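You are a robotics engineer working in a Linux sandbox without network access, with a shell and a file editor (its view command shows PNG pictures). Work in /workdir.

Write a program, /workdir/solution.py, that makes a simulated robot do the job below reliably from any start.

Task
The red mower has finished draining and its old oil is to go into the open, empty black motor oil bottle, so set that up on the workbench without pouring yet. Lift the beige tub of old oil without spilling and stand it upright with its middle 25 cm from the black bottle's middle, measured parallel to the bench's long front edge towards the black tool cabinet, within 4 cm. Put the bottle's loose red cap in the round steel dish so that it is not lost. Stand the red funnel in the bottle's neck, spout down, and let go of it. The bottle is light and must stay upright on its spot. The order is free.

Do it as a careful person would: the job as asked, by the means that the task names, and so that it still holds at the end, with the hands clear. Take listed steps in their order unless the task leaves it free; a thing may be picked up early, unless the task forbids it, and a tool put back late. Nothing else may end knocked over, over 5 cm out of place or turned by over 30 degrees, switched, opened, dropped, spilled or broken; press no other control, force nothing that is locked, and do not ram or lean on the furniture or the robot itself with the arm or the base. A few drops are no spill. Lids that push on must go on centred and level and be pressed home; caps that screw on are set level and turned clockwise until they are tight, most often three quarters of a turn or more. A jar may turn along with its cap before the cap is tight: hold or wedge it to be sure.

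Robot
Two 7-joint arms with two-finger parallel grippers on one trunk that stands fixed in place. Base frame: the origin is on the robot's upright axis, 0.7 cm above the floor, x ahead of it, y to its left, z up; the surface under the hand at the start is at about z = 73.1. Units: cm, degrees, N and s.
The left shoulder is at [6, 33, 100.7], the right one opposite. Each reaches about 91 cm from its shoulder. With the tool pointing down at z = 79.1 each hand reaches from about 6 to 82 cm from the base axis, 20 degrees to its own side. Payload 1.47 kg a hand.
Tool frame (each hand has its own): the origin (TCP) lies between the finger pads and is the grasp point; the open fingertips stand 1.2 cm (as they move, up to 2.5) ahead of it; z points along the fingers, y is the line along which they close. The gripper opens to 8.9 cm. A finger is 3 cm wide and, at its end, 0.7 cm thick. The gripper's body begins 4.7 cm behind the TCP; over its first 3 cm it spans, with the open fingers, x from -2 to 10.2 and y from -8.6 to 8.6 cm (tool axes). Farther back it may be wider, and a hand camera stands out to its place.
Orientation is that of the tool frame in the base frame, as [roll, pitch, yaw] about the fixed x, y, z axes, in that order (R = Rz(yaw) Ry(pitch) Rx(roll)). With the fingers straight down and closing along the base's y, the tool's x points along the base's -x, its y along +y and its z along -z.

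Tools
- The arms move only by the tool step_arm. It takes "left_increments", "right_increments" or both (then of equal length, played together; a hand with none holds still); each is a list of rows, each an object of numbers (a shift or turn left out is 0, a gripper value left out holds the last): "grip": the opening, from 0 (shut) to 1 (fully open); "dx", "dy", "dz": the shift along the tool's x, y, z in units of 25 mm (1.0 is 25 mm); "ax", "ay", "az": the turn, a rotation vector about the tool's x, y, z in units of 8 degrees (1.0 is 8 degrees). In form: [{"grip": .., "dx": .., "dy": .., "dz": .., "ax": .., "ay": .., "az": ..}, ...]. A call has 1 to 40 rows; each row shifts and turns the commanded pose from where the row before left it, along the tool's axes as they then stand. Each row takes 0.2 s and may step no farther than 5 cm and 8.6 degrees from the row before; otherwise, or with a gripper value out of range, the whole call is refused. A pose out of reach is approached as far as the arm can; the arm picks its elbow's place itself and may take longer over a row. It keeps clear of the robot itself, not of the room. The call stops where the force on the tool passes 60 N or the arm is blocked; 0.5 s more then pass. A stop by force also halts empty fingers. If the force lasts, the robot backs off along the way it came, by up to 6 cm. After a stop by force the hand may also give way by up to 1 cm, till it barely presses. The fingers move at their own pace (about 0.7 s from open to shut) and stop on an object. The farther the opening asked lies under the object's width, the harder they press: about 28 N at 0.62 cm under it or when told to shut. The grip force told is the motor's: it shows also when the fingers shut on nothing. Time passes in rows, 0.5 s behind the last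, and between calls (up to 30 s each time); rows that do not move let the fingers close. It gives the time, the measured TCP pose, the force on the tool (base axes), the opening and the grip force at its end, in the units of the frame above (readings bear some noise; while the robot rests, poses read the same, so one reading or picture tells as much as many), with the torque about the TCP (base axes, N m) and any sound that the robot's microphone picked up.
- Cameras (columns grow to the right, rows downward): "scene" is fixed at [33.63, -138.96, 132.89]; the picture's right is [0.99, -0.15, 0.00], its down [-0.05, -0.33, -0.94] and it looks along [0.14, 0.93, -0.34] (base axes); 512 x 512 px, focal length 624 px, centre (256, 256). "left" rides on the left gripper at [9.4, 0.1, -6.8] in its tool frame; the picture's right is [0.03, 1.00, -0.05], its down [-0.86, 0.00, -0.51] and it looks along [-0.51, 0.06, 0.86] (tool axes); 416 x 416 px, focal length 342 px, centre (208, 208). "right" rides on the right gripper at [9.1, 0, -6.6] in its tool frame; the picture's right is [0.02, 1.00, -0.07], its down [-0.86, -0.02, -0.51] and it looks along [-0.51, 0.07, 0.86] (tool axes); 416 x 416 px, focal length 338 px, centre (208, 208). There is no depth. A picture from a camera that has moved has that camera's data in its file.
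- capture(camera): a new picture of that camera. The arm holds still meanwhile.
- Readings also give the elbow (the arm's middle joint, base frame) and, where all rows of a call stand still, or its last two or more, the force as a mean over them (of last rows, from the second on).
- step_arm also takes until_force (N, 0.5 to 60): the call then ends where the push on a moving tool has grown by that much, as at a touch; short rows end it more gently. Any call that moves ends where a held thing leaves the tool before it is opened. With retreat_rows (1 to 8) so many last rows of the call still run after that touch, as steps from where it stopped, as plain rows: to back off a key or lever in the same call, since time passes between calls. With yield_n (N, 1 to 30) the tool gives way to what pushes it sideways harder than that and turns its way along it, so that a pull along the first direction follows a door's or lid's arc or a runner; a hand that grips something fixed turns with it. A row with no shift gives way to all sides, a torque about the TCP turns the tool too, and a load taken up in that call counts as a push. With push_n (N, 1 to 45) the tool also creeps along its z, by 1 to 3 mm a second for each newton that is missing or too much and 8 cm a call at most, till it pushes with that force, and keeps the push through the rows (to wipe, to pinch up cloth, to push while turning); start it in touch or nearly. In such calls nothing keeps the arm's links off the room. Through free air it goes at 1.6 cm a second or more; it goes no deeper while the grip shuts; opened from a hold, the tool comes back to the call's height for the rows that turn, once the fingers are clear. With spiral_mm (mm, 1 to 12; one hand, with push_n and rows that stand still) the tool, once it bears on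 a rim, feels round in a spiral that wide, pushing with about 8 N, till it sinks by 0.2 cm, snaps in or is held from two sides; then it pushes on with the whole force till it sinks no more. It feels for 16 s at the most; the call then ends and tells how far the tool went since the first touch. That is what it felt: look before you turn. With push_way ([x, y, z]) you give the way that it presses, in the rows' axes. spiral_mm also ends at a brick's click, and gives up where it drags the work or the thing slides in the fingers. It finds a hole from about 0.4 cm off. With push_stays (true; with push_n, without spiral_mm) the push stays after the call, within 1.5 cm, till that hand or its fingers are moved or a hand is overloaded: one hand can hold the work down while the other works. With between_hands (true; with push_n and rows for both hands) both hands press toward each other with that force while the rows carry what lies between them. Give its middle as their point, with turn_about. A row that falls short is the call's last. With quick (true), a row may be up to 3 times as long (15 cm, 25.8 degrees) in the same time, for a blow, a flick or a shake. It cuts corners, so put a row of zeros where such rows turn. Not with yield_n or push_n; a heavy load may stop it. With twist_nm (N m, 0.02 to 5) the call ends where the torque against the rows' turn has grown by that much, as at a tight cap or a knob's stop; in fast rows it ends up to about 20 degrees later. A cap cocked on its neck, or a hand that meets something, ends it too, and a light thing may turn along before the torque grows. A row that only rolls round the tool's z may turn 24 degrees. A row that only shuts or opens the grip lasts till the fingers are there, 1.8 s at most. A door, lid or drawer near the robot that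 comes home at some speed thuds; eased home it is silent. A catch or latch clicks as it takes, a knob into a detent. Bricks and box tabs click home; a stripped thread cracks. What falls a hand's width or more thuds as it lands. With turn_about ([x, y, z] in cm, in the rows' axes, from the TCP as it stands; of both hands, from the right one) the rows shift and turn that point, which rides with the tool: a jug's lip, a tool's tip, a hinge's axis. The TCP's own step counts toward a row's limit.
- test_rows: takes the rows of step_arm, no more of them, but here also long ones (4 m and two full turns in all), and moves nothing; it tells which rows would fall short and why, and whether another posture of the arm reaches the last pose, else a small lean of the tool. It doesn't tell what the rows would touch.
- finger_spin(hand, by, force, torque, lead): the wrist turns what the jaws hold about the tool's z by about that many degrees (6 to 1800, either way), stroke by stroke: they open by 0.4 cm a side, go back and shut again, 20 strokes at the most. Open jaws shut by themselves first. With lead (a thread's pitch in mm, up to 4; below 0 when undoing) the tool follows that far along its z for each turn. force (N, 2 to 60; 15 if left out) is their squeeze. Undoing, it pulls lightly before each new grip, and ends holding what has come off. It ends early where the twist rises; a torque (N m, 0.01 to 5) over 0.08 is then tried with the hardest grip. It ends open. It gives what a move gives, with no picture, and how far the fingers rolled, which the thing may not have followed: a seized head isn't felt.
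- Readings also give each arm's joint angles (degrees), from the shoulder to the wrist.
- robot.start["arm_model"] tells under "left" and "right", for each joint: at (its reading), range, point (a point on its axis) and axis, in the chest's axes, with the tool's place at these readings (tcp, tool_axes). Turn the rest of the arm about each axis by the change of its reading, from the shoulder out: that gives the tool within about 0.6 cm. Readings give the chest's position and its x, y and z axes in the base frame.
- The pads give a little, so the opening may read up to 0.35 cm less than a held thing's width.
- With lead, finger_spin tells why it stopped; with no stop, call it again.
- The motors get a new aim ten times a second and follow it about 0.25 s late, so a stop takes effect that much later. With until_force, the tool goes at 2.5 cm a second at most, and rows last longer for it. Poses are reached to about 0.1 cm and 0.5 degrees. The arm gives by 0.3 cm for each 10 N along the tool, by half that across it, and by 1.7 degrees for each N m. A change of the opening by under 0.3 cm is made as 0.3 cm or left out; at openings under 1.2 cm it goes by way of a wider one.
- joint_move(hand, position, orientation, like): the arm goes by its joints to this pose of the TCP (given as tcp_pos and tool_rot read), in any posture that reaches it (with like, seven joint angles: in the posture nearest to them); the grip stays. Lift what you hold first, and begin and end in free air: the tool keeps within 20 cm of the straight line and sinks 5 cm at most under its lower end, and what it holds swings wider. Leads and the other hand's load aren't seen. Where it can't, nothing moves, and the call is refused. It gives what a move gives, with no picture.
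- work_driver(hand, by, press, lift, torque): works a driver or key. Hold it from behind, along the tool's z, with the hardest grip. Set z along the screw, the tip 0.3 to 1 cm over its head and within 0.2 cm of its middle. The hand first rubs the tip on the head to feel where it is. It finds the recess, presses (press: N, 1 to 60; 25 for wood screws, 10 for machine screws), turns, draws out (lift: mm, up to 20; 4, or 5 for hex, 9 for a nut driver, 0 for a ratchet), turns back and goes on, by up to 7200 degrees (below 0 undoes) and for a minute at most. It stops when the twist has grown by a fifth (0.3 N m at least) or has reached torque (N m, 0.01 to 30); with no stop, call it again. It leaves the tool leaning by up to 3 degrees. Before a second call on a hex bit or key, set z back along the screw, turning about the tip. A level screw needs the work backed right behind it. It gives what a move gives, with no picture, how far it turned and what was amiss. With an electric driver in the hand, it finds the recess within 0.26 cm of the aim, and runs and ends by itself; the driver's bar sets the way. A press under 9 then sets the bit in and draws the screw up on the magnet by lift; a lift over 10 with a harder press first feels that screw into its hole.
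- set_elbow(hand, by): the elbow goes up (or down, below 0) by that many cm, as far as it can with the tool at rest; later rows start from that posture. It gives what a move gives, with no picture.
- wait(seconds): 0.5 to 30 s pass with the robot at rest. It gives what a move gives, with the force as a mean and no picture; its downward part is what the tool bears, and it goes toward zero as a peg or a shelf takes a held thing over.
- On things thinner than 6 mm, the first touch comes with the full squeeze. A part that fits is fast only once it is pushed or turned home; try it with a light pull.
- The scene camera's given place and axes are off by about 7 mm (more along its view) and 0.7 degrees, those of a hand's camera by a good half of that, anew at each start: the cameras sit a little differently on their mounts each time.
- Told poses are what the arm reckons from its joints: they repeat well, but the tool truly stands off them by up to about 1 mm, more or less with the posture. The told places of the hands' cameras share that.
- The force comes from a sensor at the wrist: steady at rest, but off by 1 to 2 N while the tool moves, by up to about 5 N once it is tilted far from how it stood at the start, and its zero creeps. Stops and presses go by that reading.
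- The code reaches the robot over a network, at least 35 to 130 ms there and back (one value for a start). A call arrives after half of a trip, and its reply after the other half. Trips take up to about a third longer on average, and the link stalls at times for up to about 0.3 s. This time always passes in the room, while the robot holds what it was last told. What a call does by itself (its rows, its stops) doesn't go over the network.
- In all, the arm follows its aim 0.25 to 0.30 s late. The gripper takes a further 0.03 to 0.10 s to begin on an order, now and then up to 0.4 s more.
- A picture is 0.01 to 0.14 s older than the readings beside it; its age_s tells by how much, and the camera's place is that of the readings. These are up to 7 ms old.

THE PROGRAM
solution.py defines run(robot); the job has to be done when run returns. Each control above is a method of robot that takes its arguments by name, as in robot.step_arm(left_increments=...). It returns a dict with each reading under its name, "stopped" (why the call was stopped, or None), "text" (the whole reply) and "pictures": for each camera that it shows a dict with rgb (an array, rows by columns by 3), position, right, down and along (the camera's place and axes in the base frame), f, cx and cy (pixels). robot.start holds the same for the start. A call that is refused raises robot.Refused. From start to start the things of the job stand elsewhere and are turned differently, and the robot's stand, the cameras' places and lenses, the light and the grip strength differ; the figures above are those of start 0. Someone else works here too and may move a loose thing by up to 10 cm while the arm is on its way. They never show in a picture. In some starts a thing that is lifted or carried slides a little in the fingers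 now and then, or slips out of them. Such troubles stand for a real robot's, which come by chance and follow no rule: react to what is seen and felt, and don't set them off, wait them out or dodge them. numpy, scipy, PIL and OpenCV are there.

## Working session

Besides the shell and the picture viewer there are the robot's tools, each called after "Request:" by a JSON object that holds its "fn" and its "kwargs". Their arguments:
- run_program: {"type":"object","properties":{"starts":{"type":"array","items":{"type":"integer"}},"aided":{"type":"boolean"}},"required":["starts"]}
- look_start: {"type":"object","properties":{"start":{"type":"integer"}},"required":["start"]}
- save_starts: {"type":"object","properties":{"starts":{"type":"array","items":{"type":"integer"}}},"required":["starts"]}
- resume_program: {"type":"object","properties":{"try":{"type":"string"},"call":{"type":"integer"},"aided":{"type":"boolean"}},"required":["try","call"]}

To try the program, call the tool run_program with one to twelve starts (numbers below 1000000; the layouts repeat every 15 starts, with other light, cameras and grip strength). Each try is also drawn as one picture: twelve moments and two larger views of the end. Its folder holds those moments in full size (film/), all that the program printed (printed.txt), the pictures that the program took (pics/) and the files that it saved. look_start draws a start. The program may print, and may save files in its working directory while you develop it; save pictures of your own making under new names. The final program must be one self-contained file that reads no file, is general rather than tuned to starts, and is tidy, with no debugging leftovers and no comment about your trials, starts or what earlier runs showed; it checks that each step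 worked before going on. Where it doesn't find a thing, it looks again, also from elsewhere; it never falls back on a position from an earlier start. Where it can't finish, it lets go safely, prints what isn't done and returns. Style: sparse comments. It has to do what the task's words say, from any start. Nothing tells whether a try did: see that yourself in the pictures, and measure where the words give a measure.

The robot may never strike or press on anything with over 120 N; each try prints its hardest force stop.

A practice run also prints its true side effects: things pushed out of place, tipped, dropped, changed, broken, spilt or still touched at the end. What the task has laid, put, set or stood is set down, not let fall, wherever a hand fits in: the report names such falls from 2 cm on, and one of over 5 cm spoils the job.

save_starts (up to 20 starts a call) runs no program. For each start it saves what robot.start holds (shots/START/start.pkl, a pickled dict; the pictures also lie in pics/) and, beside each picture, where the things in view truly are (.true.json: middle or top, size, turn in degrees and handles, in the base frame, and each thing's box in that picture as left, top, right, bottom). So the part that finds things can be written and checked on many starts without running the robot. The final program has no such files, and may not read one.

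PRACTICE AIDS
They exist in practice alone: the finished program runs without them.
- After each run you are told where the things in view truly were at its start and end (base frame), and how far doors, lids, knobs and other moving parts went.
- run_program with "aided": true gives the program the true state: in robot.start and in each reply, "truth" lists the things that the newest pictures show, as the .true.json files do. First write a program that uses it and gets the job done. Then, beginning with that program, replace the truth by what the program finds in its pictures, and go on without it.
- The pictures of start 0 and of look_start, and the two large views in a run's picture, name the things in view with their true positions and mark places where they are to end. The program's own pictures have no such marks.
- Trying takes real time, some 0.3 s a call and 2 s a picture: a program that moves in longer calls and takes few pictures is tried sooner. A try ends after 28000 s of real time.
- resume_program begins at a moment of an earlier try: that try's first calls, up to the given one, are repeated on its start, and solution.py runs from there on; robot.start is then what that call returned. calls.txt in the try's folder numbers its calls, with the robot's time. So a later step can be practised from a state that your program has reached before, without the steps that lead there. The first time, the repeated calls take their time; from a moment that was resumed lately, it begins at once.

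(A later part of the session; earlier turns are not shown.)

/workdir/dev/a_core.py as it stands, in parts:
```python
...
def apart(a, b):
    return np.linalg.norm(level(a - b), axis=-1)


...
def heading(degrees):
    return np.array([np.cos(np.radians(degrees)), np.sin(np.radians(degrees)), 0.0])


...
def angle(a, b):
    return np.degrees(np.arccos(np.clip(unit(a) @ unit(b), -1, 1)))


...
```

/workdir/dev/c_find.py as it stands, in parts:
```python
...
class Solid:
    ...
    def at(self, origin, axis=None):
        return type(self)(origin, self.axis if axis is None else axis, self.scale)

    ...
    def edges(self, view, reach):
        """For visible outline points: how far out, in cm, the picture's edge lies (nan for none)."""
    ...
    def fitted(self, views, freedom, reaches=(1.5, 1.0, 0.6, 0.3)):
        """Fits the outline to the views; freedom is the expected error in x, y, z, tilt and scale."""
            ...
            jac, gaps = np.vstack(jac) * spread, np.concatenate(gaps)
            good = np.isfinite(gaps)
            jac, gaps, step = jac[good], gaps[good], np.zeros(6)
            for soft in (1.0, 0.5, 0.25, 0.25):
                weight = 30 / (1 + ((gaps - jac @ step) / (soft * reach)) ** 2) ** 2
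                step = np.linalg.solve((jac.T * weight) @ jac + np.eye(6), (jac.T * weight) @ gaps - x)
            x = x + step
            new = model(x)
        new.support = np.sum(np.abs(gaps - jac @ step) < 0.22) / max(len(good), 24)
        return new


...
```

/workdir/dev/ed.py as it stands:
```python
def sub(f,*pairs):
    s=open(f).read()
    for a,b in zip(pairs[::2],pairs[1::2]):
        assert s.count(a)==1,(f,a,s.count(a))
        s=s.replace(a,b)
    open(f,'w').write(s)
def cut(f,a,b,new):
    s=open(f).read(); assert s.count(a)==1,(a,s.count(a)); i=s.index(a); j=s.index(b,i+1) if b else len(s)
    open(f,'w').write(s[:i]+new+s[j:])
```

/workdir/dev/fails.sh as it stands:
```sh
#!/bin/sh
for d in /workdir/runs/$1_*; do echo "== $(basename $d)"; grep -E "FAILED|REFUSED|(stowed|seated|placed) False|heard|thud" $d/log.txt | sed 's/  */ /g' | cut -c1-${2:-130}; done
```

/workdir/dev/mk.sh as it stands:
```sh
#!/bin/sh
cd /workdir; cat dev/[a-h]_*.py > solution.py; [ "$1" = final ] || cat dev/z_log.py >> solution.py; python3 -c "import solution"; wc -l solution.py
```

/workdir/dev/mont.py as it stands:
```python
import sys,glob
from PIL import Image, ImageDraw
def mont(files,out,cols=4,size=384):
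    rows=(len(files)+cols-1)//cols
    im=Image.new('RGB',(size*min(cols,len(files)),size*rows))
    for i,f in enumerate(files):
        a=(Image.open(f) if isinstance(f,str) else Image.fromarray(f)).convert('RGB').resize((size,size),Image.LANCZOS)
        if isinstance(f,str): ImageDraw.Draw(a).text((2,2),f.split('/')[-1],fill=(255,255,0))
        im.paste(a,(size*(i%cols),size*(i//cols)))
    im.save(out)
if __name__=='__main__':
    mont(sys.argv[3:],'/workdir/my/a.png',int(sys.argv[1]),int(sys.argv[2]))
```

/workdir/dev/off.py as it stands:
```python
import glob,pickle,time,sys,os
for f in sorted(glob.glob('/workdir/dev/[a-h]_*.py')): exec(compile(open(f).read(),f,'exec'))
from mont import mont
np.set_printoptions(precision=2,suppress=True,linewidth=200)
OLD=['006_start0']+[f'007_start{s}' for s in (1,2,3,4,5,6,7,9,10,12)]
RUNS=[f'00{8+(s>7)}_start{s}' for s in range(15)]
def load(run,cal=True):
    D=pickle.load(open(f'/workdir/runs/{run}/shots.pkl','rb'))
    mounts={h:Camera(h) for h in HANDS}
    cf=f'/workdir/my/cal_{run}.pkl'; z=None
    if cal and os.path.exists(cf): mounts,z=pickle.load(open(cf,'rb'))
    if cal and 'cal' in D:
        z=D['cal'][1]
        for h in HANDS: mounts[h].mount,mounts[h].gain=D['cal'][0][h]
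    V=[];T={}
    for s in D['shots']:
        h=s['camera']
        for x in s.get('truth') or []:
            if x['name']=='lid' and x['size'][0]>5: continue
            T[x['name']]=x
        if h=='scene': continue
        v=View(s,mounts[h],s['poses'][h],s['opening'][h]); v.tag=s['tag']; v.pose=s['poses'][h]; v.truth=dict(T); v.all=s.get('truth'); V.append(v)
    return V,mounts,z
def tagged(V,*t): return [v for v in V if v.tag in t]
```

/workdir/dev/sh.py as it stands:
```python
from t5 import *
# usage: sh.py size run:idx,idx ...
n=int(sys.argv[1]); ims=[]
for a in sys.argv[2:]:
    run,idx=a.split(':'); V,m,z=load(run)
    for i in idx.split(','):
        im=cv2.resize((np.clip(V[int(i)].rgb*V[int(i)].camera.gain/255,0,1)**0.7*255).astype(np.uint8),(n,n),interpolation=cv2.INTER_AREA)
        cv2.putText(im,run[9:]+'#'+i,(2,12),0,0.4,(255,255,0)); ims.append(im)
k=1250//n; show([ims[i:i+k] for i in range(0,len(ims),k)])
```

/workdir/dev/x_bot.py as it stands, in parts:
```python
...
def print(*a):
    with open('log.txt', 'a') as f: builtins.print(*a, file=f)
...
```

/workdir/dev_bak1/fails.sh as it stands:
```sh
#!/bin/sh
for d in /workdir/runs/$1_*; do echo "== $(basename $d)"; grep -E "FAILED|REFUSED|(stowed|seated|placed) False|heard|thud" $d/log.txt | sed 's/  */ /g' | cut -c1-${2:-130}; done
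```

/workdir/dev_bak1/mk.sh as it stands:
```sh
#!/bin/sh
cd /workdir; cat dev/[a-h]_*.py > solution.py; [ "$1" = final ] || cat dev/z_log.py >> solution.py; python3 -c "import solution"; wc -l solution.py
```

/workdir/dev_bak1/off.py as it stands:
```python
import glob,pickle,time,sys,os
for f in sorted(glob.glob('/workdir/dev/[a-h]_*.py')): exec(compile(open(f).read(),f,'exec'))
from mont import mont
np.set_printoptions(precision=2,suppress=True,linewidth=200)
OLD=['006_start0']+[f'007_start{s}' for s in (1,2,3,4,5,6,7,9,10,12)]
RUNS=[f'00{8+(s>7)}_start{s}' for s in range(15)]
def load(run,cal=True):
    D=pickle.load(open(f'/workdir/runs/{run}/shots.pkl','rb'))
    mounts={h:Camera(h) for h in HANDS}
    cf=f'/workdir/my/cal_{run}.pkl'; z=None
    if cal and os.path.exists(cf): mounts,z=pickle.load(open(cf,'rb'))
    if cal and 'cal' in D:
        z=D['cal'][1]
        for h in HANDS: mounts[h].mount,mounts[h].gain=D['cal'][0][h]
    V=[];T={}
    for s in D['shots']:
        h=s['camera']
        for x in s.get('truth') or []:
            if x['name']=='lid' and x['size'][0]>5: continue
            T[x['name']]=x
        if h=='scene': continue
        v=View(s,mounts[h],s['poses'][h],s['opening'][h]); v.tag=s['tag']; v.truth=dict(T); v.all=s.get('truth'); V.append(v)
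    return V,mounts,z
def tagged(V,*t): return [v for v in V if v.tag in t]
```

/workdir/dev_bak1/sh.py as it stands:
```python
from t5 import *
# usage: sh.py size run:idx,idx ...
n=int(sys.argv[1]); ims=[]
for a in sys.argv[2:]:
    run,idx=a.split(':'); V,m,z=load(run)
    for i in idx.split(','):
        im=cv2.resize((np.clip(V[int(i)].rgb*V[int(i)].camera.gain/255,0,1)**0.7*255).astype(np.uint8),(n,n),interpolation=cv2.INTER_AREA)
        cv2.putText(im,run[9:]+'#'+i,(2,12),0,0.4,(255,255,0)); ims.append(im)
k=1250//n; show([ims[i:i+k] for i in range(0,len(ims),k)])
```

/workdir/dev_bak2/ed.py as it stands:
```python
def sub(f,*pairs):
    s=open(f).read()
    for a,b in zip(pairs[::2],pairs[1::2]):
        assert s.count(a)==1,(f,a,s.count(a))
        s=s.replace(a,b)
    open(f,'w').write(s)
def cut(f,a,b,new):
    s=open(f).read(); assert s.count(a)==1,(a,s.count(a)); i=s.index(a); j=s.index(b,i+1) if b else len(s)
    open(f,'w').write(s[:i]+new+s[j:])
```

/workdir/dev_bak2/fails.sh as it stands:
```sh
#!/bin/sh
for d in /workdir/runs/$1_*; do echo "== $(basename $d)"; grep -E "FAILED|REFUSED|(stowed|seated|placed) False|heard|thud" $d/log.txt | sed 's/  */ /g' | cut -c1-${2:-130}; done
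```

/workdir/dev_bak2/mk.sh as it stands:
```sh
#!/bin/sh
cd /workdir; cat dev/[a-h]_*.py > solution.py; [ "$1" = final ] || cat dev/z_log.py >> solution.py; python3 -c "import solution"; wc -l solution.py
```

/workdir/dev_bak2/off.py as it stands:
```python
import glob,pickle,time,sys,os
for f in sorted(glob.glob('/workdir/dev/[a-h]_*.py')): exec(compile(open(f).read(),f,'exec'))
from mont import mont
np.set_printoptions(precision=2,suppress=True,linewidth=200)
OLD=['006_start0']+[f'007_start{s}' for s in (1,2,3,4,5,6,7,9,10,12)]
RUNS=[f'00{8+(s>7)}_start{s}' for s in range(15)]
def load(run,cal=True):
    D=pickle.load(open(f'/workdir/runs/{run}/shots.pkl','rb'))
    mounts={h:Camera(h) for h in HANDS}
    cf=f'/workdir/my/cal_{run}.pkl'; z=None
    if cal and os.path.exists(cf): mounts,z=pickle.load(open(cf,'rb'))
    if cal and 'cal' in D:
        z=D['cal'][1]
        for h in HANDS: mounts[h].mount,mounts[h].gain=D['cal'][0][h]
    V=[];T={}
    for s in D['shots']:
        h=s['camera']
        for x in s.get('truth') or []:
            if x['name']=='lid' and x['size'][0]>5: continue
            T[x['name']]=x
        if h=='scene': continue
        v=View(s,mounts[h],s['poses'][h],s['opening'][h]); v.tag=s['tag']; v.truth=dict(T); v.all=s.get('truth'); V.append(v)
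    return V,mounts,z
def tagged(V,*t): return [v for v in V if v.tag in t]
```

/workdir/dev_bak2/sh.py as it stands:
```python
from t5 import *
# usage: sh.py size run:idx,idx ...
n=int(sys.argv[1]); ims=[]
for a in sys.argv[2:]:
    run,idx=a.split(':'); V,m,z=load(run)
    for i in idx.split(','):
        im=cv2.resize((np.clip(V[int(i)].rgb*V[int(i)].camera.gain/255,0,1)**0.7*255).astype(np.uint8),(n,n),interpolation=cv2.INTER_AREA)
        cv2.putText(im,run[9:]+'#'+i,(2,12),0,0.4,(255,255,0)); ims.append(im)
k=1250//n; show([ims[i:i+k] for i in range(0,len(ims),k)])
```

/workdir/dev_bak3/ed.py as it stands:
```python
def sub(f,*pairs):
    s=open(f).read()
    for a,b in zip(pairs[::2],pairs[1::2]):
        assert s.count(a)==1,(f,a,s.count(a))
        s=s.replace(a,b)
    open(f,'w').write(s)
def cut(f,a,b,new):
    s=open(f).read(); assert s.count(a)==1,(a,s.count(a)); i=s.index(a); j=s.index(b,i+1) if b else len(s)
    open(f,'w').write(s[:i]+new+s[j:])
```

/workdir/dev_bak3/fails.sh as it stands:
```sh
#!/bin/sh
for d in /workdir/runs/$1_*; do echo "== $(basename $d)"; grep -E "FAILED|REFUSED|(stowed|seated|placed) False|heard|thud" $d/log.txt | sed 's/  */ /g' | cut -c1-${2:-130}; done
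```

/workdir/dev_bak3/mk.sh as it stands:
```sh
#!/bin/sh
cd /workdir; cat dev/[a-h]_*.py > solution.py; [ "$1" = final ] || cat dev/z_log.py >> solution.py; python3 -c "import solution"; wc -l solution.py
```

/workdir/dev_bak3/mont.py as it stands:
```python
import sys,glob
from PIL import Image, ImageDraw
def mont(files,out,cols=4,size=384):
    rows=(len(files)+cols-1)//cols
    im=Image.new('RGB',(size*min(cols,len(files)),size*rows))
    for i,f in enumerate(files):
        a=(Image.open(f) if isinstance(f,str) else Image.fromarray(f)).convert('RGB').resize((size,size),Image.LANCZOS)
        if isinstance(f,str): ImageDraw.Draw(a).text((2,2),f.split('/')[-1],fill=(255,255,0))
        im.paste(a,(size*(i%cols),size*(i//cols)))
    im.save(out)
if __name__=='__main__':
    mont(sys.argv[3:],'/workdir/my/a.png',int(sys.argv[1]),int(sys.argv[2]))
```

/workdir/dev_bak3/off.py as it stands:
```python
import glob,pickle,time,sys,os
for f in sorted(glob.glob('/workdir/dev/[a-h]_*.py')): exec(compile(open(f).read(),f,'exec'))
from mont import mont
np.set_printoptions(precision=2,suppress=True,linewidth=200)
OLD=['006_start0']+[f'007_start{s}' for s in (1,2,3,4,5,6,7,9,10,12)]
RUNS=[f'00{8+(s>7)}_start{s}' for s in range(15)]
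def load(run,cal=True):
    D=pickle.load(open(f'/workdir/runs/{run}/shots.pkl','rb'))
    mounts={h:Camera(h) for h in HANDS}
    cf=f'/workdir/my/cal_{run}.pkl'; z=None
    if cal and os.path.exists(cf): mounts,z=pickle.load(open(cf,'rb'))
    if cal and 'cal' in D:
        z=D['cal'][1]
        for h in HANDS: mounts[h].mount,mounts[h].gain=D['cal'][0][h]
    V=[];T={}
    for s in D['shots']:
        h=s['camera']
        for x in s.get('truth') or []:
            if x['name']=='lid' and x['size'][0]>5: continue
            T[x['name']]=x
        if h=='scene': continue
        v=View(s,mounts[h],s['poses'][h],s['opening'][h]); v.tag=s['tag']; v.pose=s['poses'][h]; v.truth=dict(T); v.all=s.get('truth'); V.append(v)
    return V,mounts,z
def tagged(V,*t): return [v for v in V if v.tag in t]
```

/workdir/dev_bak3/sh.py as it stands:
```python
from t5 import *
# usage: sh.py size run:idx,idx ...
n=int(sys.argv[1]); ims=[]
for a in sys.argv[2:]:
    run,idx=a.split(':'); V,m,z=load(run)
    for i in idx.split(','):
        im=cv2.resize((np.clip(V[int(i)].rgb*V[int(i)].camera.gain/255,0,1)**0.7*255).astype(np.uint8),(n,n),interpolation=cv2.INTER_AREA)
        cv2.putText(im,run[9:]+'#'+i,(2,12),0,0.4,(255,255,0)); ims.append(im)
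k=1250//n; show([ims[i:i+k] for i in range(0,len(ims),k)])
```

```bash
cd /workdir/dev && cat > t33.py <<'E'
from off import *
import re
CASES=[]
for run in sorted(os.listdir('../runs')):
    if not os.path.exists(f'../runs/{run}/shots.pkl') or run[:3] not in ('012','013','014','021','022','024') and run<'029': continue
    V,m,z=load(run)
    log=open(f'../runs/{run}/log.txt').read().split('\n')
    last=None
    for l in log:
        k=re.search(r'note (Tub|Cap|Funnel)\(\[(.*?)\] \[(.*?)\] k([\d.]+) s([\d.]+)',l)
        if k: last=globals()[k[1]](np.array(k[2].split(),float),np.array(k[3].split(),float),float(k[4]))
        k=re.search(r'look . #(\d+)',l)
        if k and V[int(k[1])].tag=='pick': CASES.append((run,int(k[1]),V[int(k[1])],last))
def refit(thing,v): return thing.fitted([v], (0.5, 0.5, 0.02, 0.05 * (thing.axis[2] < 0.9), 0))
if __name__=='__main__':
    S={}
    for run,i,v,thing in CASES:
        now=refit(thing,v); n=type(thing).__name__
        S.setdefault(n,[]).append((now.support,apart(now.origin,thing.origin)))
        if not(now.support > 0.6 and apart(now.origin, thing.origin) < 0.7 and angle(now.axis, thing.axis) < 6):
            t=v.truth[dict(Tub='plastic tub',Cap='lid',Funnel='funnel')[n]]
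            print(run,i,n,'s%.2f d%.2f a%.1f'%(now.support,apart(now.origin,thing.origin),angle(now.axis,thing.axis)),'true off %.1f %.1f'%(apart(np.array(t['centre']),thing.origin),apart(np.array(t['centre']),now.origin)))
    for n in S: print(n,len(S[n]),np.percentile(S[n],[0,10,25,50,90,100],axis=0).T)
E
python3 t33.py
```

```text
012_start12 26 Funnel s0.00 d0.00 a0.0 true off 6.8 6.8
013_start8 26 Funnel s0.07 d0.87 a0.0 true off 7.8 8.5
014_start104 41 Tub s0.54 d0.31 a0.0 true off 0.1 0.3
014_start106 26 Funnel s0.16 d0.58 a0.0 true off 8.3 7.8
014_start108 26 Funnel s0.03 d0.43 a0.0 true off 7.4 7.3
022_start125 26 Funnel s0.00 d0.00 a0.0 true off 8.6 8.6
022_start127 26 Funnel s0.12 d1.31 a0.0 true off 5.0 5.1
022_start128 26 Funnel s0.12 d0.75 a0.0 true off 6.3 6.0
022_start133 26 Funnel s0.39 d0.49 a0.0 true off 5.4 5.2
024_start138 43 Tub s0.58 d0.17 a0.0 true off 0.1 0.1
024_start141 33 Funnel s0.00 d0.00 a0.0 true off 6.6 6.6
024_start143 26 Funnel s0.33 d0.55 a0.0 true off 5.7 5.7
029_start137 25 Funnel s0.00 d0.00 a0.0 true off 6.0 6.0
029_start137 50 Tub s0.58 d0.10 a0.0 true off 0.1 0.0
029_start146 50 Tub s0.58 d0.13 a0.0 true off 0.1 0.1
029_start146 53 Tub s0.54 d0.13 a0.0 true off 0.1 0.1
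029_start146 56 Tub s0.58 d0.16 a0.0 true off 0.2 0.1
029_start146 59 Tub s0.50 d0.15 a0.0 true off 0.2 0.1
029_start146 62 Tub s0.54 d0.17 a0.0 true off 0.2 0.1
029_start146 67 Tub s0.58 d0.19 a0.0 true off 0.2 0.0
029_start146 70 Tub s0.54 d0.13 a0.0 true off 0.2 0.0
029_start146 73 Tub s0.54 d0.17 a0.0 true off 0.1 0.1
029_start152 43 Tub s0.58 d0.10 a0.0 true off 0.1 0.1
029_start152 46 Tub s0.54 d0.03 a0.0 true off 0.1 0.1
029_start152 49 Tub s0.54 d0.09 a0.0 true off 0.1 0.1
029_start152 52 Tub s0.58 d0.07 a0.0 true off 0.1 0.1
029_start152 55 Tub s0.58 d0.11 a0.0 true off 0.1 0.1
Cap 75 [[0.94 1.   1.   1.   1.   1.  ]
 [0.   0.04 0.07 0.09 0.18 0.26]]
Funnel 174 [[0.   0.83 0.92 0.95 0.98 1.  ]
 [0.   0.05 0.1  0.15 0.34 1.31]]
Tub 86 [[0.5  0.58 0.62 0.75 0.94 1.  ]
 [0.02 0.06 0.11 0.15 0.28 0.63]]
```

```bash
cd /workdir/dev && cat > t34.py <<'E'
from t33 import *
rng=np.random.default_rng(0); N=[]; F=[]
for run,i,v,thing in CASES:
    if not isinstance(thing,Tub): continue
    now=refit(thing,v); e=now.edges(v,0.3); N.append((len(e[0]),now.support*max(24,len(e[0]))))
    for k in range(40):
        d=rng.uniform(1.5,10); g=thing.at(thing.origin+d*heading(rng.uniform(0,360))); f=refit(g,v); e=f.edges(v,0.3)
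        if apart(f.origin,g.origin)<0.7 and e is not None: F.append((f.support,d,len(e[0])))
N=np.array(N); print(np.sort(N[:,0]).astype(int)); print(np.sort(N[:,1]/N[:,0])[:20]); F=np.array(sorted(F))[::-1]; print(len(F),F[:14].T)
E
python3 t34.py; python3 sh.py 312 029_start146:50,59,76 029_start152:46
```

```text
[13 13 13 13 14 14 14 14 14 14 14 14 14 14 14 14 15 15 15 15 15 15 15 16 16 16 16 16 16 16 17 17 17 17 17 17 17 17 17 18 18 18 18 18 18 19 19 19 19 19 19 20 20 20 20 20 20 20 20 21 21 21 21 21 21 21
 21 21 22 22 22 22 22 22 22 22 23 23 23 23 23 23 24 25 26 27]
[0.86 0.87 0.87 0.89 0.9  0.9  0.91 0.92 0.93 0.93 0.93 0.93 0.94 0.94 0.94 0.94 0.95 0.95 0.95 0.96]
2507 [[ 0.62  0.56  0.54  0.54  0.54  0.54  0.54  0.5   0.5   0.5   0.5   0.5   0.5   0.48]
 [ 7.83  5.82  6.15  2.22  2.56  2.06  4.52  7.03  4.62  4.53  4.31  3.09  2.66  5.76]
 [21.   24.   24.   25.   26.   26.   29.   18.   24.   28.   23.   22.   20.   25.  ]]
```

View /workdir/my/a.png

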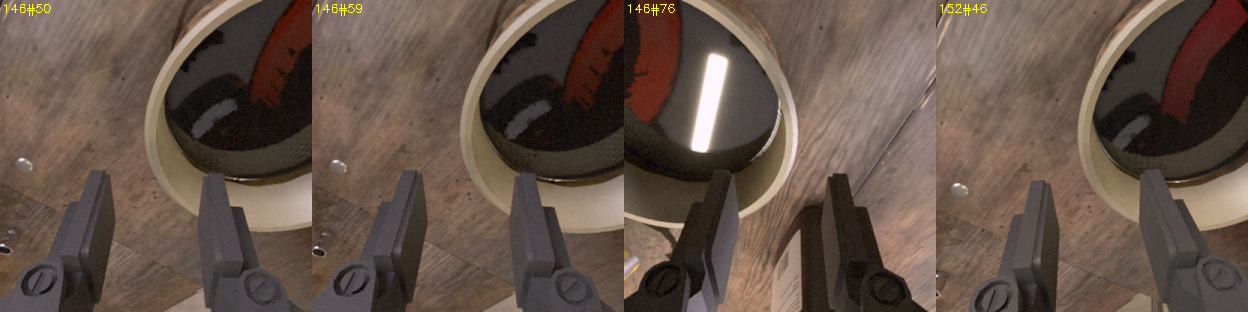

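```bash
cd /workdir/dev && cat > /tmp/e.py <<'E'
from ed import *
sub('c_find.py','''/ max(len(good), 24)''','''/ max(len(good), 24 if len(views) > 1 else 14)''')
E
PYTHONPATH=. python3 /tmp/e.py && cat > t34.py <<'E'
from t33 import *
rng=np.random.default_rng(0)
for cls in (Tub,Funnel,Cap):
  N=[]; F=[]; n=0
  for run,i,v,thing in CASES:
    if not isinstance(thing,cls): continue
    now=refit(thing,v)
    if now.support<0.45: continue
    N.append(now.support)
    for k in range(25):
        d=rng.uniform(1.5,10); g=thing.at(thing.origin+d*heading(rng.uniform(0,360))); f=refit(g,v); n+=1
        if apart(f.origin,g.origin)<0.7 and angle(f.axis,g.axis)<6: F.append((f.support,d))
  print(cls.__name__,np.sort(N)[:14]); F=np.array(sorted(F))[::-1]; print(n,len(F),F[:12].T)
E
python3 t34.py
```

```text
Tub [0.86 0.86 0.87 0.87 0.89 0.9  0.91 0.93 0.93 0.93 0.93 0.93 0.93 0.93]
2150 1915 [[0.79 0.72 0.67 0.65 0.65 0.64 0.64 0.64 0.64 0.62 0.6  0.59]
 [9.44 2.9  7.58 3.92 3.02 5.68 5.24 4.36 1.88 4.22 4.49 3.12]]
Funnel [0.61 0.77 0.78 0.78 0.78 0.8  0.83 0.84 0.84 0.84 0.84 0.85 0.87 0.89]
4075 3022 [[0.98 0.96 0.95 0.95 0.93 0.92 0.91 0.89 0.88 0.88 0.86 0.86]
 [1.93 4.74 2.03 1.91 1.57 1.51 2.09 2.42 1.91 2.2  1.69 1.72]]
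Cap [0.94 0.96 0.96 0.96 0.96 0.98 1.   1.   1.   1.   1.   1.   1.   1.  ]
1875 1640 [[0.21 0.12 0.1  0.1  0.1  0.08 0.08 0.08 0.08 0.06 0.06 0.06]
 [2.65 2.77 3.39 3.22 2.6  3.25 2.86 2.73 2.31 3.77 3.57 3.28]]
```

```bash
cd /workdir && sh dev/mk.sh && python3 - <<'E'
import os,re,glob,collections
# weakest supports of each kind of sighting across the logged runs
S=collections.defaultdict(list)
for f in sorted(glob.glob('runs/02[1249]_*/log.txt')):
    for l in open(f):
        k=re.search(r'note (\w+)\(.* s([\d.]+)\)',l)
        if k and float(k[2])>0: S[k[1]].append((float(k[2]),f.split('/')[1][4:]+':'+l.split()[0]))
for n in S: print(n,len(S[n]),sorted(S[n])[:6])
E
```

```text
1799 solution.py
Neck 257 [(0.57, 'start115:112'), (0.57, 'start115:141'), (0.57, 'start115:92'), (0.68, 'start137:119'), (0.73, 'start142:29'), (0.73, 'start167:118')]
Funnel 158 [(0.77, 'start125:70'), (0.8, 'start139:29'), (0.81, 'start115:29'), (0.83, 'start149:29'), (0.84, 'start145:29'), (0.86, 'start136:29')]
Cap 95 [(0.8, 'start130:97'), (0.89, 'start123:37'), (0.9, 'start114:37'), (0.9, 'start135:37'), (0.9, 'start153:37'), (0.92, 'start115:37')]
Dish 190 [(0.25, 'start130:60'), (0.34, 'start130:93'), (0.35, 'start119:134'), (0.38, 'start115:33'), (0.38, 'start145:33'), (0.39, 'start130:33')]
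Tub 225 [(0.56, 'start149:114'), (0.7, 'start134:114'), (0.71, 'start149:129'), (0.74, 'start131:144'), (0.74, 'start134:129'), (0.74, 'start149:29')]
```

Request:
{"fn": "run_program", "kwargs": {"starts": [146,150,151,154,155,157,158,159,161,162,163,164], "aided": true}}

```text
start 146: the program ran to its end; ended at 236 s after 144 calls; force stops 0; side effects: none; picture: runs/030_start146/film.png
truly, at the start (base frame, cm): funnel middle [37.4, -8.7, 81.5], turned 92.0 degrees; motor oil bottle middle [55.4, 1.8, 86.4], turned -89.0 degrees; jack stand middle [86.0, 20.2, 87.5], turned -109.0 degrees; lid middle [28.5, 10.1, 76.3], turned -90.0 degrees; steel parts dish middle [45.3, 35.2, 77.3], turned -171.0 degrees; plastic tub middle [71.4, -13.2, 79.8], turned -95.0 degrees; workbench top top [56.2, -27.3, 75.2], turned -89.0 degrees
truly, at the end (base frame, cm): funnel middle [55.9, 2.7, 97.9], turned 58.0 degrees; motor oil bottle middle [55.4, 1.8, 86.4], turned -89.0 degrees; jack stand middle [86.0, 20.2, 87.5], turned -109.0 degrees; lid middle [45.6, 35.2, 77.7], turned -90.0 degrees; steel parts dish middle [45.3, 35.2, 77.3], turned -171.0 degrees; plastic tub middle [56.0, -23.2, 79.8], turned -96.0 degrees; paint can middle [42.1, -44.4, 83.1], turned 170.0 degrees; lid middle [65.4, 34.8, 90.5], turned -125.0 degrees
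truly, parts that move: red mower rear right wheel turns from 0 (shut) to 360 (open) degrees: -0 at the start, -0 to -0 on the way, -0 at the end; jack stand post slides from 0 (shut) to 132 (open) mm: 26 at the start, 26 to 26 on the way, 26 at the end; jack stand release lever turns from 0 (shut) to 48 (open) degrees: -0 at the start, -0 to -0 on the way, -0 at the end; red mower front right wheel turns from 0 (shut) to 360 (open) degrees: -0 at the start, -0 to -0 on the way, -0 at the end; red mower crankshaft hub turns from 0 (shut) to 360 (open) degrees: 0 at the start, 0 to 0 on the way, 0 at the end; red mower oil drain boss slides from 0 (shut) to 0 (open) mm: 0 at the start, 0 to 0 on the way, 0 at the end

start 150: the program ran to its end; ended at 242 s after 146 calls; force stops 0; side effects: none; picture: runs/030_start150/film.png
truly, at the start (base frame, cm): funnel middle [39.3, -40.2, 79.2], turned -25.0 degrees; motor oil bottle middle [47.8, -8.6, 84.0], turned -96.0 degrees; jack stand middle [90.0, 3.4, 85.0], turned -116.0 degrees; lid middle [33.5, 2.7, 74.2], turned -97.0 degrees; steel parts dish middle [37.7, 17.9, 75.2], turned 158.0 degrees; plastic tub middle [71.4, -25.9, 77.5], turned -112.0 degrees; workbench top top [55.2, -38.5, 73.1], turned -96.0 degrees
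truly, at the end (base frame, cm): funnel middle [48.7, -8.6, 95.2], turned -6.0 degrees; motor oil bottle middle [47.8, -8.5, 84.0], turned -97.0 degrees; jack stand middle [90.0, 3.4, 85.0], turned -116.0 degrees; steel parts dish middle [37.7, 17.9, 75.2], turned 158.0 degrees; plastic tub middle [44.6, -33.8, 77.5], turned -111.0 degrees; workbench top top [55.2, -38.5, 73.1], turned -96.0 degrees
truly, parts that move: red mower rear right wheel turns from 0 (shut) to 360 (open) degrees: -0 at the start, -0 to -0 on the way, -0 at the end; red mower front right wheel turns from 0 (shut) to 360 (open) degrees: -0 at the start, -0 to -0 on the way, -0 at the end; jack stand release lever turns from 0 (shut) to 48 (open) degrees: -0 at the start, -0 to -0 on the way, -0 at the end; jack stand post slides from 0 (shut) to 128 (open) mm: 25.3 at the start, 25.3 to 25.3 on the way, 25.3 at the end; red mower crankshaft hub turns from 0 (shut) to 360 (open) degrees: 0 at the start, 0 to 0 on the way, 0 at the end

start 151: the program ran to its end; ended at 274 s after 149 calls; force stops 0; side effects: none; picture: runs/030_start151/film.png
truly, at the start (base frame, cm): funnel middle [34.0, -33.4, 80.8], turned 150.0 degrees; motor oil bottle middle [44.3, -1.1, 85.6], turned -93.0 degrees; jack stand middle [88.5, 12.2, 86.6], turned -113.0 degrees; lid middle [31.8, 6.0, 75.8], turned -98.0 degrees; steel parts dish middle [32.4, 32.3, 76.7], turned 113.0 degrees; plastic tub middle [71.0, -20.1, 78.9], turned -109.0 degrees; workbench top top [55.8, -31.8, 74.7], turned -93.0 degrees
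truly, at the end (base frame, cm): funnel middle [43.5, -0.6, 96.8], turned 145.0 degrees; motor oil bottle middle [44.2, -1.1, 85.6], turned -93.0 degrees; jack stand middle [88.5, 12.2, 86.6], turned -113.0 degrees; lid middle [32.8, 32.6, 77.1], turned -98.0 degrees; steel parts dish middle [32.4, 32.3, 76.7], turned 113.0 degrees; plastic tub middle [42.6, -26.3, 78.9], turned -110.0 degrees; workbench top top [55.8, -31.8, 74.7], turned -93.0 degrees; paint can middle [29.6, -57.8, 82.4], turned -132.0 degrees
truly, parts that move: red mower rear right wheel turns from 0 (shut) to 360 (open) degrees: -0 at the start, -0 to -0 on the way, -0 at the end; red mower front right wheel turns from 0 (shut) to 360 (open) degrees: -0 at the start, -0 to -0 on the way, -0 at the end; jack stand release lever turns from 0 (shut) to 48 (open) degrees: -0 at the start, -0 to -0 on the way, -0 at the end; jack stand post slides from 0 (shut) to 129 (open) mm: 25.4 at the start, 25.4 to 25.4 on the way, 25.4 at the end; red mower crankshaft hub turns from 0 (shut) to 360 (open) degrees: 0 at the start, 0 to 0 on the way, 0 at the end

start 154: the program ran to its end; ended at 256 s after 144 calls; force stops 0; side effects: none; picture: runs/030_start154/film.png
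truly, at the start (base frame, cm): funnel middle [34.4, -17.5, 79.8], turned -167.0 degrees; motor oil bottle middle [42.6, -2.0, 84.6], turned -89.0 degrees; jack stand middle [85.5, 15.7, 85.6], turned -109.0 degrees; lid middle [28.8, 7.4, 74.7], turned -86.0 degrees; steel parts dish middle [51.9, 30.8, 75.7], turned -135.0 degrees; plastic tub middle [71.2, -16.5, 77.9], turned -107.0 degrees; workbench top top [55.7, -30.3, 73.7], turned -89.0 degrees; lid middle [62.2, -0.3, 90.5], turned 9.0 degrees
truly, at the end (base frame, cm): funnel middle [41.6, -2.1, 95.9], turned -168.0 degrees; motor oil bottle middle [42.6, -1.9, 84.6], turned -89.0 degrees; jack stand middle [85.5, 15.7, 85.6], turned -109.0 degrees; lid middle [51.8, 30.6, 76.1], turned -86.0 degrees; steel parts dish middle [51.9, 30.8, 75.7], turned -135.0 degrees; plastic tub middle [42.7, -27.1, 77.9], turned -107.0 degrees; workbench top top [55.7, -30.3, 73.7], turned -89.0 degrees; paint can middle [35.1, -48.6, 81.4], turned -137.0 degrees
truly, parts that move: red mower rear right wheel turns from 0 (shut) to 360 (open) degrees: -0 at the start, -0 to -0 on the way, -0 at the end; jack stand post slides from 0 (shut) to 129 (open) mm: 25.4 at the start, 25.4 to 25.4 on the way, 25.4 at the end; jack stand release lever turns from 0 (shut) to 48 (open) degrees: -0 at the start, -0 to -0 on the way, -0 at the end; red mower front right wheel turns from 0 (shut) to 360 (open) degrees: -0 at the start, -0 to -0 on the way, -0 at the end; red mower trailing shield turns from 0 (shut) to 80 (open) degrees: -0 at the start, -0 to -0 on the way, -0 at the end

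start 155: the program ran to its end; ended at 240 s after 144 calls; force stops 0; side effects: none; picture: runs/030_start155/film.png
truly, at the start (base frame, cm): funnel middle [52.2, -11.2, 81.1], turned 135.0 degrees; motor oil bottle middle [45.7, 6.0, 85.9], turned -87.0 degrees; jack stand middle [85.3, 23.5, 87.0], turned -107.0 degrees; lid middle [30.1, 12.1, 76.1], turned -85.0 degrees; steel parts dish middle [41.1, 44.7, 77.1], turned -165.0 degrees; plastic tub middle [70.8, -10.6, 79.4], turned -101.0 degrees; workbench top top [57.6, -23.8, 75.0], turned -87.0 degrees
truly, at the end (base frame, cm): funnel middle [45.7, 5.0, 97.2], turned -87.0 degrees; motor oil bottle middle [45.7, 6.0, 85.9], turned -87.0 degrees; jack stand middle [85.3, 23.5, 87.0], turned -107.0 degrees; lid middle [41.2, 44.5, 77.5], turned -85.0 degrees; steel parts dish middle [41.1, 44.7, 77.1], turned -165.0 degrees; plastic tub middle [47.2, -19.1, 79.4], turned -101.0 degrees; workbench top top [57.6, -23.8, 75.0], turned -87.0 degrees
truly, parts that move: red mower rear right wheel turns from 0 (shut) to 360 (open) degrees: -0 at the start, -0 to -0 on the way, -0 at the end; jack stand post slides from 0 (shut) to 129 (open) mm: 25.4 at the start, 25.4 to 25.4 on the way, 25.4 at the end; jack stand release lever turns from 0 (shut) to 48 (open) degrees: -0 at the start, -0 to -0 on the way, -0 at the end; red mower front right wheel turns from 0 (shut) to 360 (open) degrees: -0 at the start, -0 to -0 on the way, -0 at the end; red mower oil drain boss slides from 0 (shut) to 0 (open) mm: 0 at the start, 0 to 0 on the way, 0 at the end; red mower crankshaft hub turns from 0 (shut) to 360 (open) degrees: 0 at the start, 0 to 0 on the way, 0 at the end

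start 157: the program ran to its end; ended at 242 s after 145 calls; force stops 0; side effects: none; picture: runs/030_start157/film.png
truly, at the start (base frame, cm): funnel middle [29.7, -17.1, 79.4], turned 158.0 degrees; motor oil bottle middle [61.9, 2.0, 84.2], turned -94.0 degrees; jack stand middle [89.9, 16.4, 85.3], turned -114.0 degrees; lid middle [32.5, 11.6, 74.4], turned -99.0 degrees; steel parts dish middle [48.2, 36.2, 75.4], turned -134.0 degrees; plastic tub middle [71.8, -14.5, 77.6], turned -106.0 degrees; workbench top top [56.7, -27.0, 73.3], turned -94.0 degrees
truly, at the end (base frame, cm): funnel middle [62.3, 1.1, 95.4], turned -65.0 degrees; motor oil bottle middle [61.9, 2.0, 84.2], turned -94.0 degrees; jack stand middle [89.9, 16.4, 85.3], turned -114.0 degrees; lid middle [48.4, 36.1, 75.8], turned -99.0 degrees; steel parts dish middle [48.2, 36.2, 75.4], turned -134.0 degrees; plastic tub middle [60.2, -22.9, 77.6], turned -106.0 degrees; workbench top top [56.7, -27.0, 73.3], turned -94.0 degrees
truly, parts that move: red mower rear right wheel turns from 0 (shut) to 360 (open) degrees: -0 at the start, -0 to -0 on the way, -0 at the end; red mower front right wheel turns from 0 (shut) to 360 (open) degrees: -0 at the start, -0 to -0 on the way, -0 at the end; jack stand release lever turns from 0 (shut) to 48 (open) degrees: -0 at the start, -0 to -0 on the way, -0 at the end; jack stand post slides from 0 (shut) to 129 (open) mm: 25.3 at the start, 25.3 to 25.3 on the way, 25.3 at the end; red mower oil drain boss slides from 0 (shut) to 0 (open) mm: 0 at the start, 0 to 0 on the way, 0 at the end; red mower crankshaft hub turns from 0 (shut) to 360 (open) degrees: -0 at the start, -0 to -0 on the way, -0 at the end

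start 158: the program ran to its end; ended at 252 s after 148 calls; force stops 0; side effects: none; picture: runs/030_start158/film.png
truly, at the start (base frame, cm): funnel middle [39.1, -26.6, 80.6], turned 157.0 degrees; motor oil bottle middle [49.0, 1.3, 85.4], turned -88.0 degrees; jack stand middle [86.7, 17.9, 86.4], turned -108.0 degrees; lid middle [31.1, 7.6, 75.6], turned -94.0 degrees; steel parts dish middle [32.3, 37.6, 76.5], turned -161.0 degrees; plastic tub middle [71.0, -15.9, 78.8], turned -97.0 degrees; workbench top top [57.6, -28.5, 74.5], turned -88.0 degrees
truly, at the end (base frame, cm): funnel middle [49.0, 2.3, 96.6], turned 92.0 degrees; motor oil bottle middle [49.0, 1.3, 85.4], turned -88.0 degrees; jack stand middle [86.7, 17.9, 86.4], turned -108.0 degrees; lid middle [32.5, 37.5, 76.9], turned -94.0 degrees; steel parts dish middle [32.3, 37.6, 76.5], turned -161.0 degrees; plastic tub middle [49.5, -23.8, 78.8], turned -95.0 degrees; workbench top top [57.6, -28.5, 74.5], turned -88.0 degrees
truly, parts that move: red mower rear right wheel turns from 0 (shut) to 360 (open) degrees: -0 at the start, -0 to -0 on the way, -0 at the end; jack stand post slides from 0 (shut) to 129 (open) mm: 25.4 at the start, 25.4 to 25.4 on the way, 25.4 at the end; jack stand release lever turns from 0 (shut) to 48 (open) degrees: -0 at the start, -0 to -0 on the way, -0 at the end; red mower front right wheel turns from 0 (shut) to 360 (open) degrees: -0 at the start, -0 to -0 on the way, -0 at the end

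start 159: the program ran to its end; ended at 250 s after 147 calls; force stops 0; side effects: none; picture: runs/030_start159/film.png
truly, at the start (base frame, cm): funnel middle [27.2, -34.8, 80.4], turned -79.0 degrees; motor oil bottle middle [54.2, 9.2, 85.2], turned -89.0 degrees; jack stand middle [83.7, 24.4, 86.2], turned -109.0 degrees; lid middle [28.3, 14.0, 75.3], turned -87.0 degrees; steel parts dish middle [36.9, 2.9, 76.3], turned 25.0 degrees; plastic tub middle [69.3, -8.5, 78.8], turned -104.0 degrees; workbench top top [54.6, -21.9, 74.3], turned -89.0 degrees; lid middle [40.8, -49.5, 91.1], turned 131.0 degrees; lid middle [49.7, 32.4, 89.2], turned -96.0 degrees
truly, at the end (base frame, cm): funnel middle [54.6, 8.3, 96.5], turned -63.0 degrees; motor oil bottle middle [54.2, 9.2, 85.2], turned -89.0 degrees; jack stand middle [83.7, 24.4, 86.2], turned -109.0 degrees; lid middle [37.2, 2.7, 76.7], turned -83.0 degrees; steel parts dish middle [36.9, 2.9, 76.3], turned 25.0 degrees; plastic tub middle [54.5, -16.2, 78.8], turned -104.0 degrees; workbench top top [54.6, -21.9, 74.3], turned -89.0 degrees; lid middle [40.8, -49.5, 91.1], turned 131.0 degrees; lid middle [49.7, 32.4, 89.2], turned -96.0 degrees; spray can middle [40.8, -49.5, 83.0], turned 131.0 degrees; red mower rear right wheel middle [83.1, 30.8, 115.9], turned to 0.0 degrees (shut 0.0, open 360.0)
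truly, parts that move: red mower rear right wheel turns from 0 (shut) to 360 (open) degrees: 0 at the start, 0 to 0 on the way, 0 at the end; red mower front right wheel turns from 0 (shut) to 360 (open) degrees: 0 at the start, 0 to 0 on the way, 0 at the end; jack stand post slides from 0 (shut) to 129 (open) mm: 25.4 at the start, 25.4 to 25.4 on the way, 25.4 at the end; jack stand release lever turns from 0 (shut) to 48 (open) degrees: -0 at the start, -0 to -0 on the way, -0 at the end; red mower crankshaft hub turns from 0 (shut) to 360 (open) degrees: -0 at the start, -0 to -0 on the way, -0 at the end

start 161: the program ran to its end; ended at 251 s after 144 calls; force stops 0; side effects: none; picture: runs/030_start161/film.png
truly, at the start (base frame, cm): funnel middle [37.4, -8.7, 81.5], turned 92.0 degrees; motor oil bottle middle [55.4, 1.8, 86.4], turned -89.0 degrees; jack stand middle [86.0, 20.2, 87.5], turned -109.0 degrees; lid middle [28.5, 10.1, 76.3], turned -90.0 degrees; steel parts dish middle [45.3, 35.2, 77.3], turned -171.0 degrees; plastic tub middle [71.4, -13.2, 79.8], turned -95.0 degrees; workbench top top [56.2, -27.3, 75.2], turned -89.0 degrees
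truly, at the end (base frame, cm): funnel middle [56.1, 2.9, 98.0], turned 51.0 degrees; motor oil bottle middle [55.5, 2.1, 86.4], turned -89.0 degrees; jack stand middle [86.0, 20.2, 87.5], turned -109.0 degrees; lid middle [45.6, 35.1, 77.7], turned -90.0 degrees; steel parts dish middle [45.3, 35.2, 77.3], turned -171.0 degrees; plastic tub middle [56.0, -23.3, 79.8], turned -98.0 degrees; workbench top top [56.2, -27.3, 75.2], turned -89.0 degrees; paint can middle [42.1, -44.4, 83.1], turned 170.0 degrees; lid middle [65.4, 34.8, 90.5], turned -125.0 degrees
truly, parts that move: red mower rear right wheel turns from 0 (shut) to 360 (open) degrees: -0 at the start, -0 to -0 on the way, -0 at the end; jack stand post slides from 0 (shut) to 132 (open) mm: 26 at the start, 26 to 26 on the way, 26 at the end; jack stand release lever turns from 0 (shut) to 48 (open) degrees: -0 at the start, -0 to -0 on the way, -0 at the end; red mower front right wheel turns from 0 (shut) to 360 (open) degrees: -0 at the start, -0 to -0 on the way, -0 at the end; red mower crankshaft hub turns from 0 (shut) to 360 (open) degrees: 0 at the start, 0 to 0 on the way, 0 at the end

start 162: the program ran to its end; ended at 253 s after 146 calls; force stops 0; side effects: none; picture: runs/030_start162/film.png
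truly, at the start (base frame, cm): funnel middle [35.2, -14.4, 79.9], turned 8.0 degrees; motor oil bottle middle [44.1, 6.0, 84.7], turned -88.0 degrees; jack stand middle [90.4, 23.0, 85.8], turned -108.0 degrees; lid middle [33.6, 12.5, 74.9], turned -84.0 degrees; steel parts dish middle [54.4, 27.6, 75.9], turned 91.0 degrees; plastic tub middle [74.1, -9.0, 78.1], turned -91.0 degrees; workbench top top [61.8, -23.4, 73.9], turned -88.0 degrees; lid middle [57.1, -3.6, 88.7], turned -144.0 degrees
truly, at the end (base frame, cm): funnel middle [45.0, 6.4, 96.0], turned 22.0 degrees; motor oil bottle middle [44.1, 6.0, 84.7], turned -88.0 degrees; jack stand middle [90.4, 23.0, 85.8], turned -108.0 degrees; lid middle [54.7, 27.3, 76.3], turned -84.0 degrees; steel parts dish middle [54.4, 27.6, 75.9], turned 91.0 degrees; plastic tub middle [44.9, -19.0, 78.1], turned -90.0 degrees; workbench top top [61.8, -23.4, 73.9], turned -88.0 degrees; lid middle [49.7, 47.6, 88.7], turned 121.0 degrees; chain lube can middle [49.7, 47.6, 81.7], turned 121.0 degrees
truly, parts that move: red mower rear right wheel turns from 0 (shut) to 360 (open) degrees: -0 at the start, -0 to -0 on the way, -0 at the end; red mower front right wheel turns from 0 (shut) to 360 (open) degrees: -0 at the start, -0 to -0 on the way, -0 at the end; jack stand release lever turns from 0 (shut) to 48 (open) degrees: -0 at the start, -0 to -0 on the way, -0 at the end; jack stand post slides from 0 (shut) to 129 (open) mm: 25.3 at the start, 25.3 to 25.3 on the way, 25.3 at the end; red mower trailing shield turns from 0 (shut) to 80 (open) degrees: -0 at the start, -0 to -0 on the way, -0 at the end; red mower crankshaft hub turns from 0 (shut) to 360 (open) degrees: -0 at the start, -0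 to -0 on the way, -0 at the end

start 163: the program ran to its end; ended at 280 s after 155 calls; force stops 0; side effects: none; picture: runs/030_start163/film.png
truly, at the start (base frame, cm): funnel middle [31.7, -21.4, 82.9], turned -44.0 degrees; motor oil bottle middle [61.6, 15.2, 87.8], turned -83.0 degrees; jack stand middle [85.6, 32.7, 88.9], turned -103.0 degrees; lid middle [29.7, 17.7, 77.7], turned -83.0 degrees; steel parts dish middle [41.7, 47.8, 78.7], turned 142.0 degrees; plastic tub middle [73.1, -1.9, 81.0], turned -95.0 degrees; workbench top top [60.2, -17.3, 76.6], turned -83.0 degrees
truly, at the end (base frame, cm): funnel middle [62.6, 14.8, 99.3], turned -22.0 degrees; motor oil bottle middle [61.7, 15.2, 87.8], turned -83.0 degrees; jack stand middle [85.6, 32.7, 88.9], turned -103.0 degrees; lid middle [41.7, 48.1, 79.1], turned -84.0 degrees; steel parts dish middle [41.7, 47.8, 78.7], turned 142.0 degrees; plastic tub middle [64.5, -9.5, 81.0], turned -94.0 degrees; workbench top top [60.2, -17.3, 76.6], turned -83.0 degrees; lid middle [50.4, -38.0, 91.9], turned 22.0 degrees; chain lube can middle [50.4, -38.0, 84.7], turned 22.0 degrees; red mower rear right wheel middle [84.3, 39.2, 119.3], turned to -0.0 degrees (shut 0.0, open 360.0)
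truly, parts that move: red mower rear right wheel turns from 0 (shut) to 360 (open) degrees: -0 at the start, -0 to -0 on the way, -0 at the end; jack stand post slides from 0 (shut) to 132 (open) mm: 26 at the start, 26 to 26 on the way, 26 at the end; jack stand release lever turns from 0 (shut) to 48 (open) degrees: -0 at the start, -0 to -0 on the way, -0 at the end; red mower front right wheel turns from 0 (shut) to 360 (open) degrees: -0 at the start, -0 to -0 on the way, -0 at the end

start 164: the program ran to its end; ended at 291 s after 164 calls; force stops 0; side effects: none; picture: runs/030_start164/film.png
truly, at the start (base frame, cm): funnel middle [54.0, -34.1, 83.2], turned -152.0 degrees; motor oil bottle middle [57.9, 7.5, 88.1], turned -88.0 degrees; jack stand middle [98.5, 24.0, 89.2], turned -108.0 degrees; lid middle [41.9, 12.7, 78.0], turned -92.0 degrees; steel parts dish middle [49.8, 28.8, 79.0], turned 89.0 degrees; plastic tub middle [82.5, -9.1, 81.5], turned -103.0 degrees; workbench top top [69.3, -23.9, 76.9], turned -88.0 degrees
truly, at the end (base frame, cm): funnel middle [57.6, 8.5, 99.7], turned 111.0 degrees; motor oil bottle middle [57.9, 7.5, 88.1], turned -88.0 degrees; jack stand middle [98.5, 24.0, 89.2], turned -108.0 degrees; lid middle [50.1, 29.0, 79.4], turned -89.0 degrees; steel parts dish middle [49.8, 28.8, 79.0], turned 89.0 degrees; plastic tub middle [58.6, -17.7, 81.5], turned -99.0 degrees; workbench top top [69.3, -23.9, 76.9], turned -88.0 degrees; lid middle [70.5, 35.6, 92.2], turned -61.0 degrees
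truly, parts that move: jack stand release lever turns from 0 (shut) to 48 (open) degrees: -0 at the start, -0 to -0 on the way, -0 at the end; jack stand post slides from 0 (shut) to 132 (open) mm: 26 at the start, 26 to 26 on the way, 26 at the end; red mower rear right wheel turns from 0 (shut) to 360 (open) degrees: -0 at the start, -0 to -0 on the way, -0 at the end; red mower front right wheel turns from 0 (shut) to 360 (open) degrees: -0 at the start, -0 to -0 on the way, -0 at the end; red mower crankshaft hub turns from 0 (shut) to 360 (open) degrees: 0 at the start, 0 to 0 on the way, 0 at the end
```

```bash
cd /workdir && sh dev/fails.sh 030 150 | tr '\n' ' '; echo; grep "note Cap" runs/030_start150/log.txt | tail -1 | cut -c1-150; cat runs/030_*/printed.txt | head; cd dev; python3 t33.py | grep -v "^0[12]"; grep -n "note Tub" ../runs/029_start149/log.txt | head -3 | cut -c1-150; grep -B6 "114 .*note Tub" ../runs/029_start149/log.txt | cut -c1-100
```

```text
== 030_start146 == 030_start150 == 030_start151 == 030_start154 == 030_start155 == 030_start157 == 030_start158 == 030_start159 == 030_start161 == 030_start162 == 030_start163 == 030_start164 121 205.2 FAILED place_tub it slipped out of the fingers 128 217.4 < tub_placed False 0.9s  
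134 220.9    < note Cap([37.9 17.2 76.3] [-0. -0.  1.] k1.00 s0.00) 0.0s ('TRUE', [38.4, 18.1, 75.6], 0)
030_start163 26 Funnel s0.00 d0.00 a0.0 true off 6.8 6.8
Cap 87 [[0.94 1.   1.   1.   1.   1.  ]
 [0.   0.03 0.06 0.09 0.19 0.32]]
Funnel 199 [[0.   0.84 0.92 0.95 0.98 1.  ]
 [0.   0.04 0.09 0.15 0.33 1.31]]
Tub 99 [[0.86 0.93 0.95 1.   1.   1.  ]
 [0.02 0.05 0.11 0.15 0.28 0.63]]
37: 29  39.5    < note Tub([82.39 -9.23 85.96] [-0. -0.  1.] k1.07 s0.74) 0.0s ('TRUE', [82.5, -9.1, 81.5], 0)
176:114 188.5       < note Tub([82.17 -9.45 86.14] [0. 0. 1.] k1.07 s0.56) 0.0s ('TRUE', [82.5, -9.1, 81.5], 0)
188:122 213.8      < note Tub([ 58.77 -17.72  86.55] [-0. -0.  1.] k1.07 s0.00) 0.0s ('TRUE', [82.5, -9.1, 81.5], 0)
109 180.7      > locate tub
110 183.2       ~ step_ r 5 [58.72, -22.99, 116.19] F [0.0, 0.8, 0.0] o 8.87 q [-1, -1, 9, 92, 7, 72
111 183.2       ~ look r #41
112 185.6       ~ step_ r 8 [40.01, -46.08, 124.03] F [-0.3, 0.6, -0.2] o 8.87 q [-12, -15, -9, 87, 
113 188.5       ~ step_ l 11 [68.6, 14.41, 116.26] F [0.2, -0.8, 0.3] o 8.87 q [9, 37, 5, 36, 10, 94
114 188.5       ~ look l #42
114 188.5       < note Tub([82.17 -9.45 86.14] [0. 0. 1.] k1.07 s0.56) 0.0s ('TRUE', [82.5, -9.1, 81
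```

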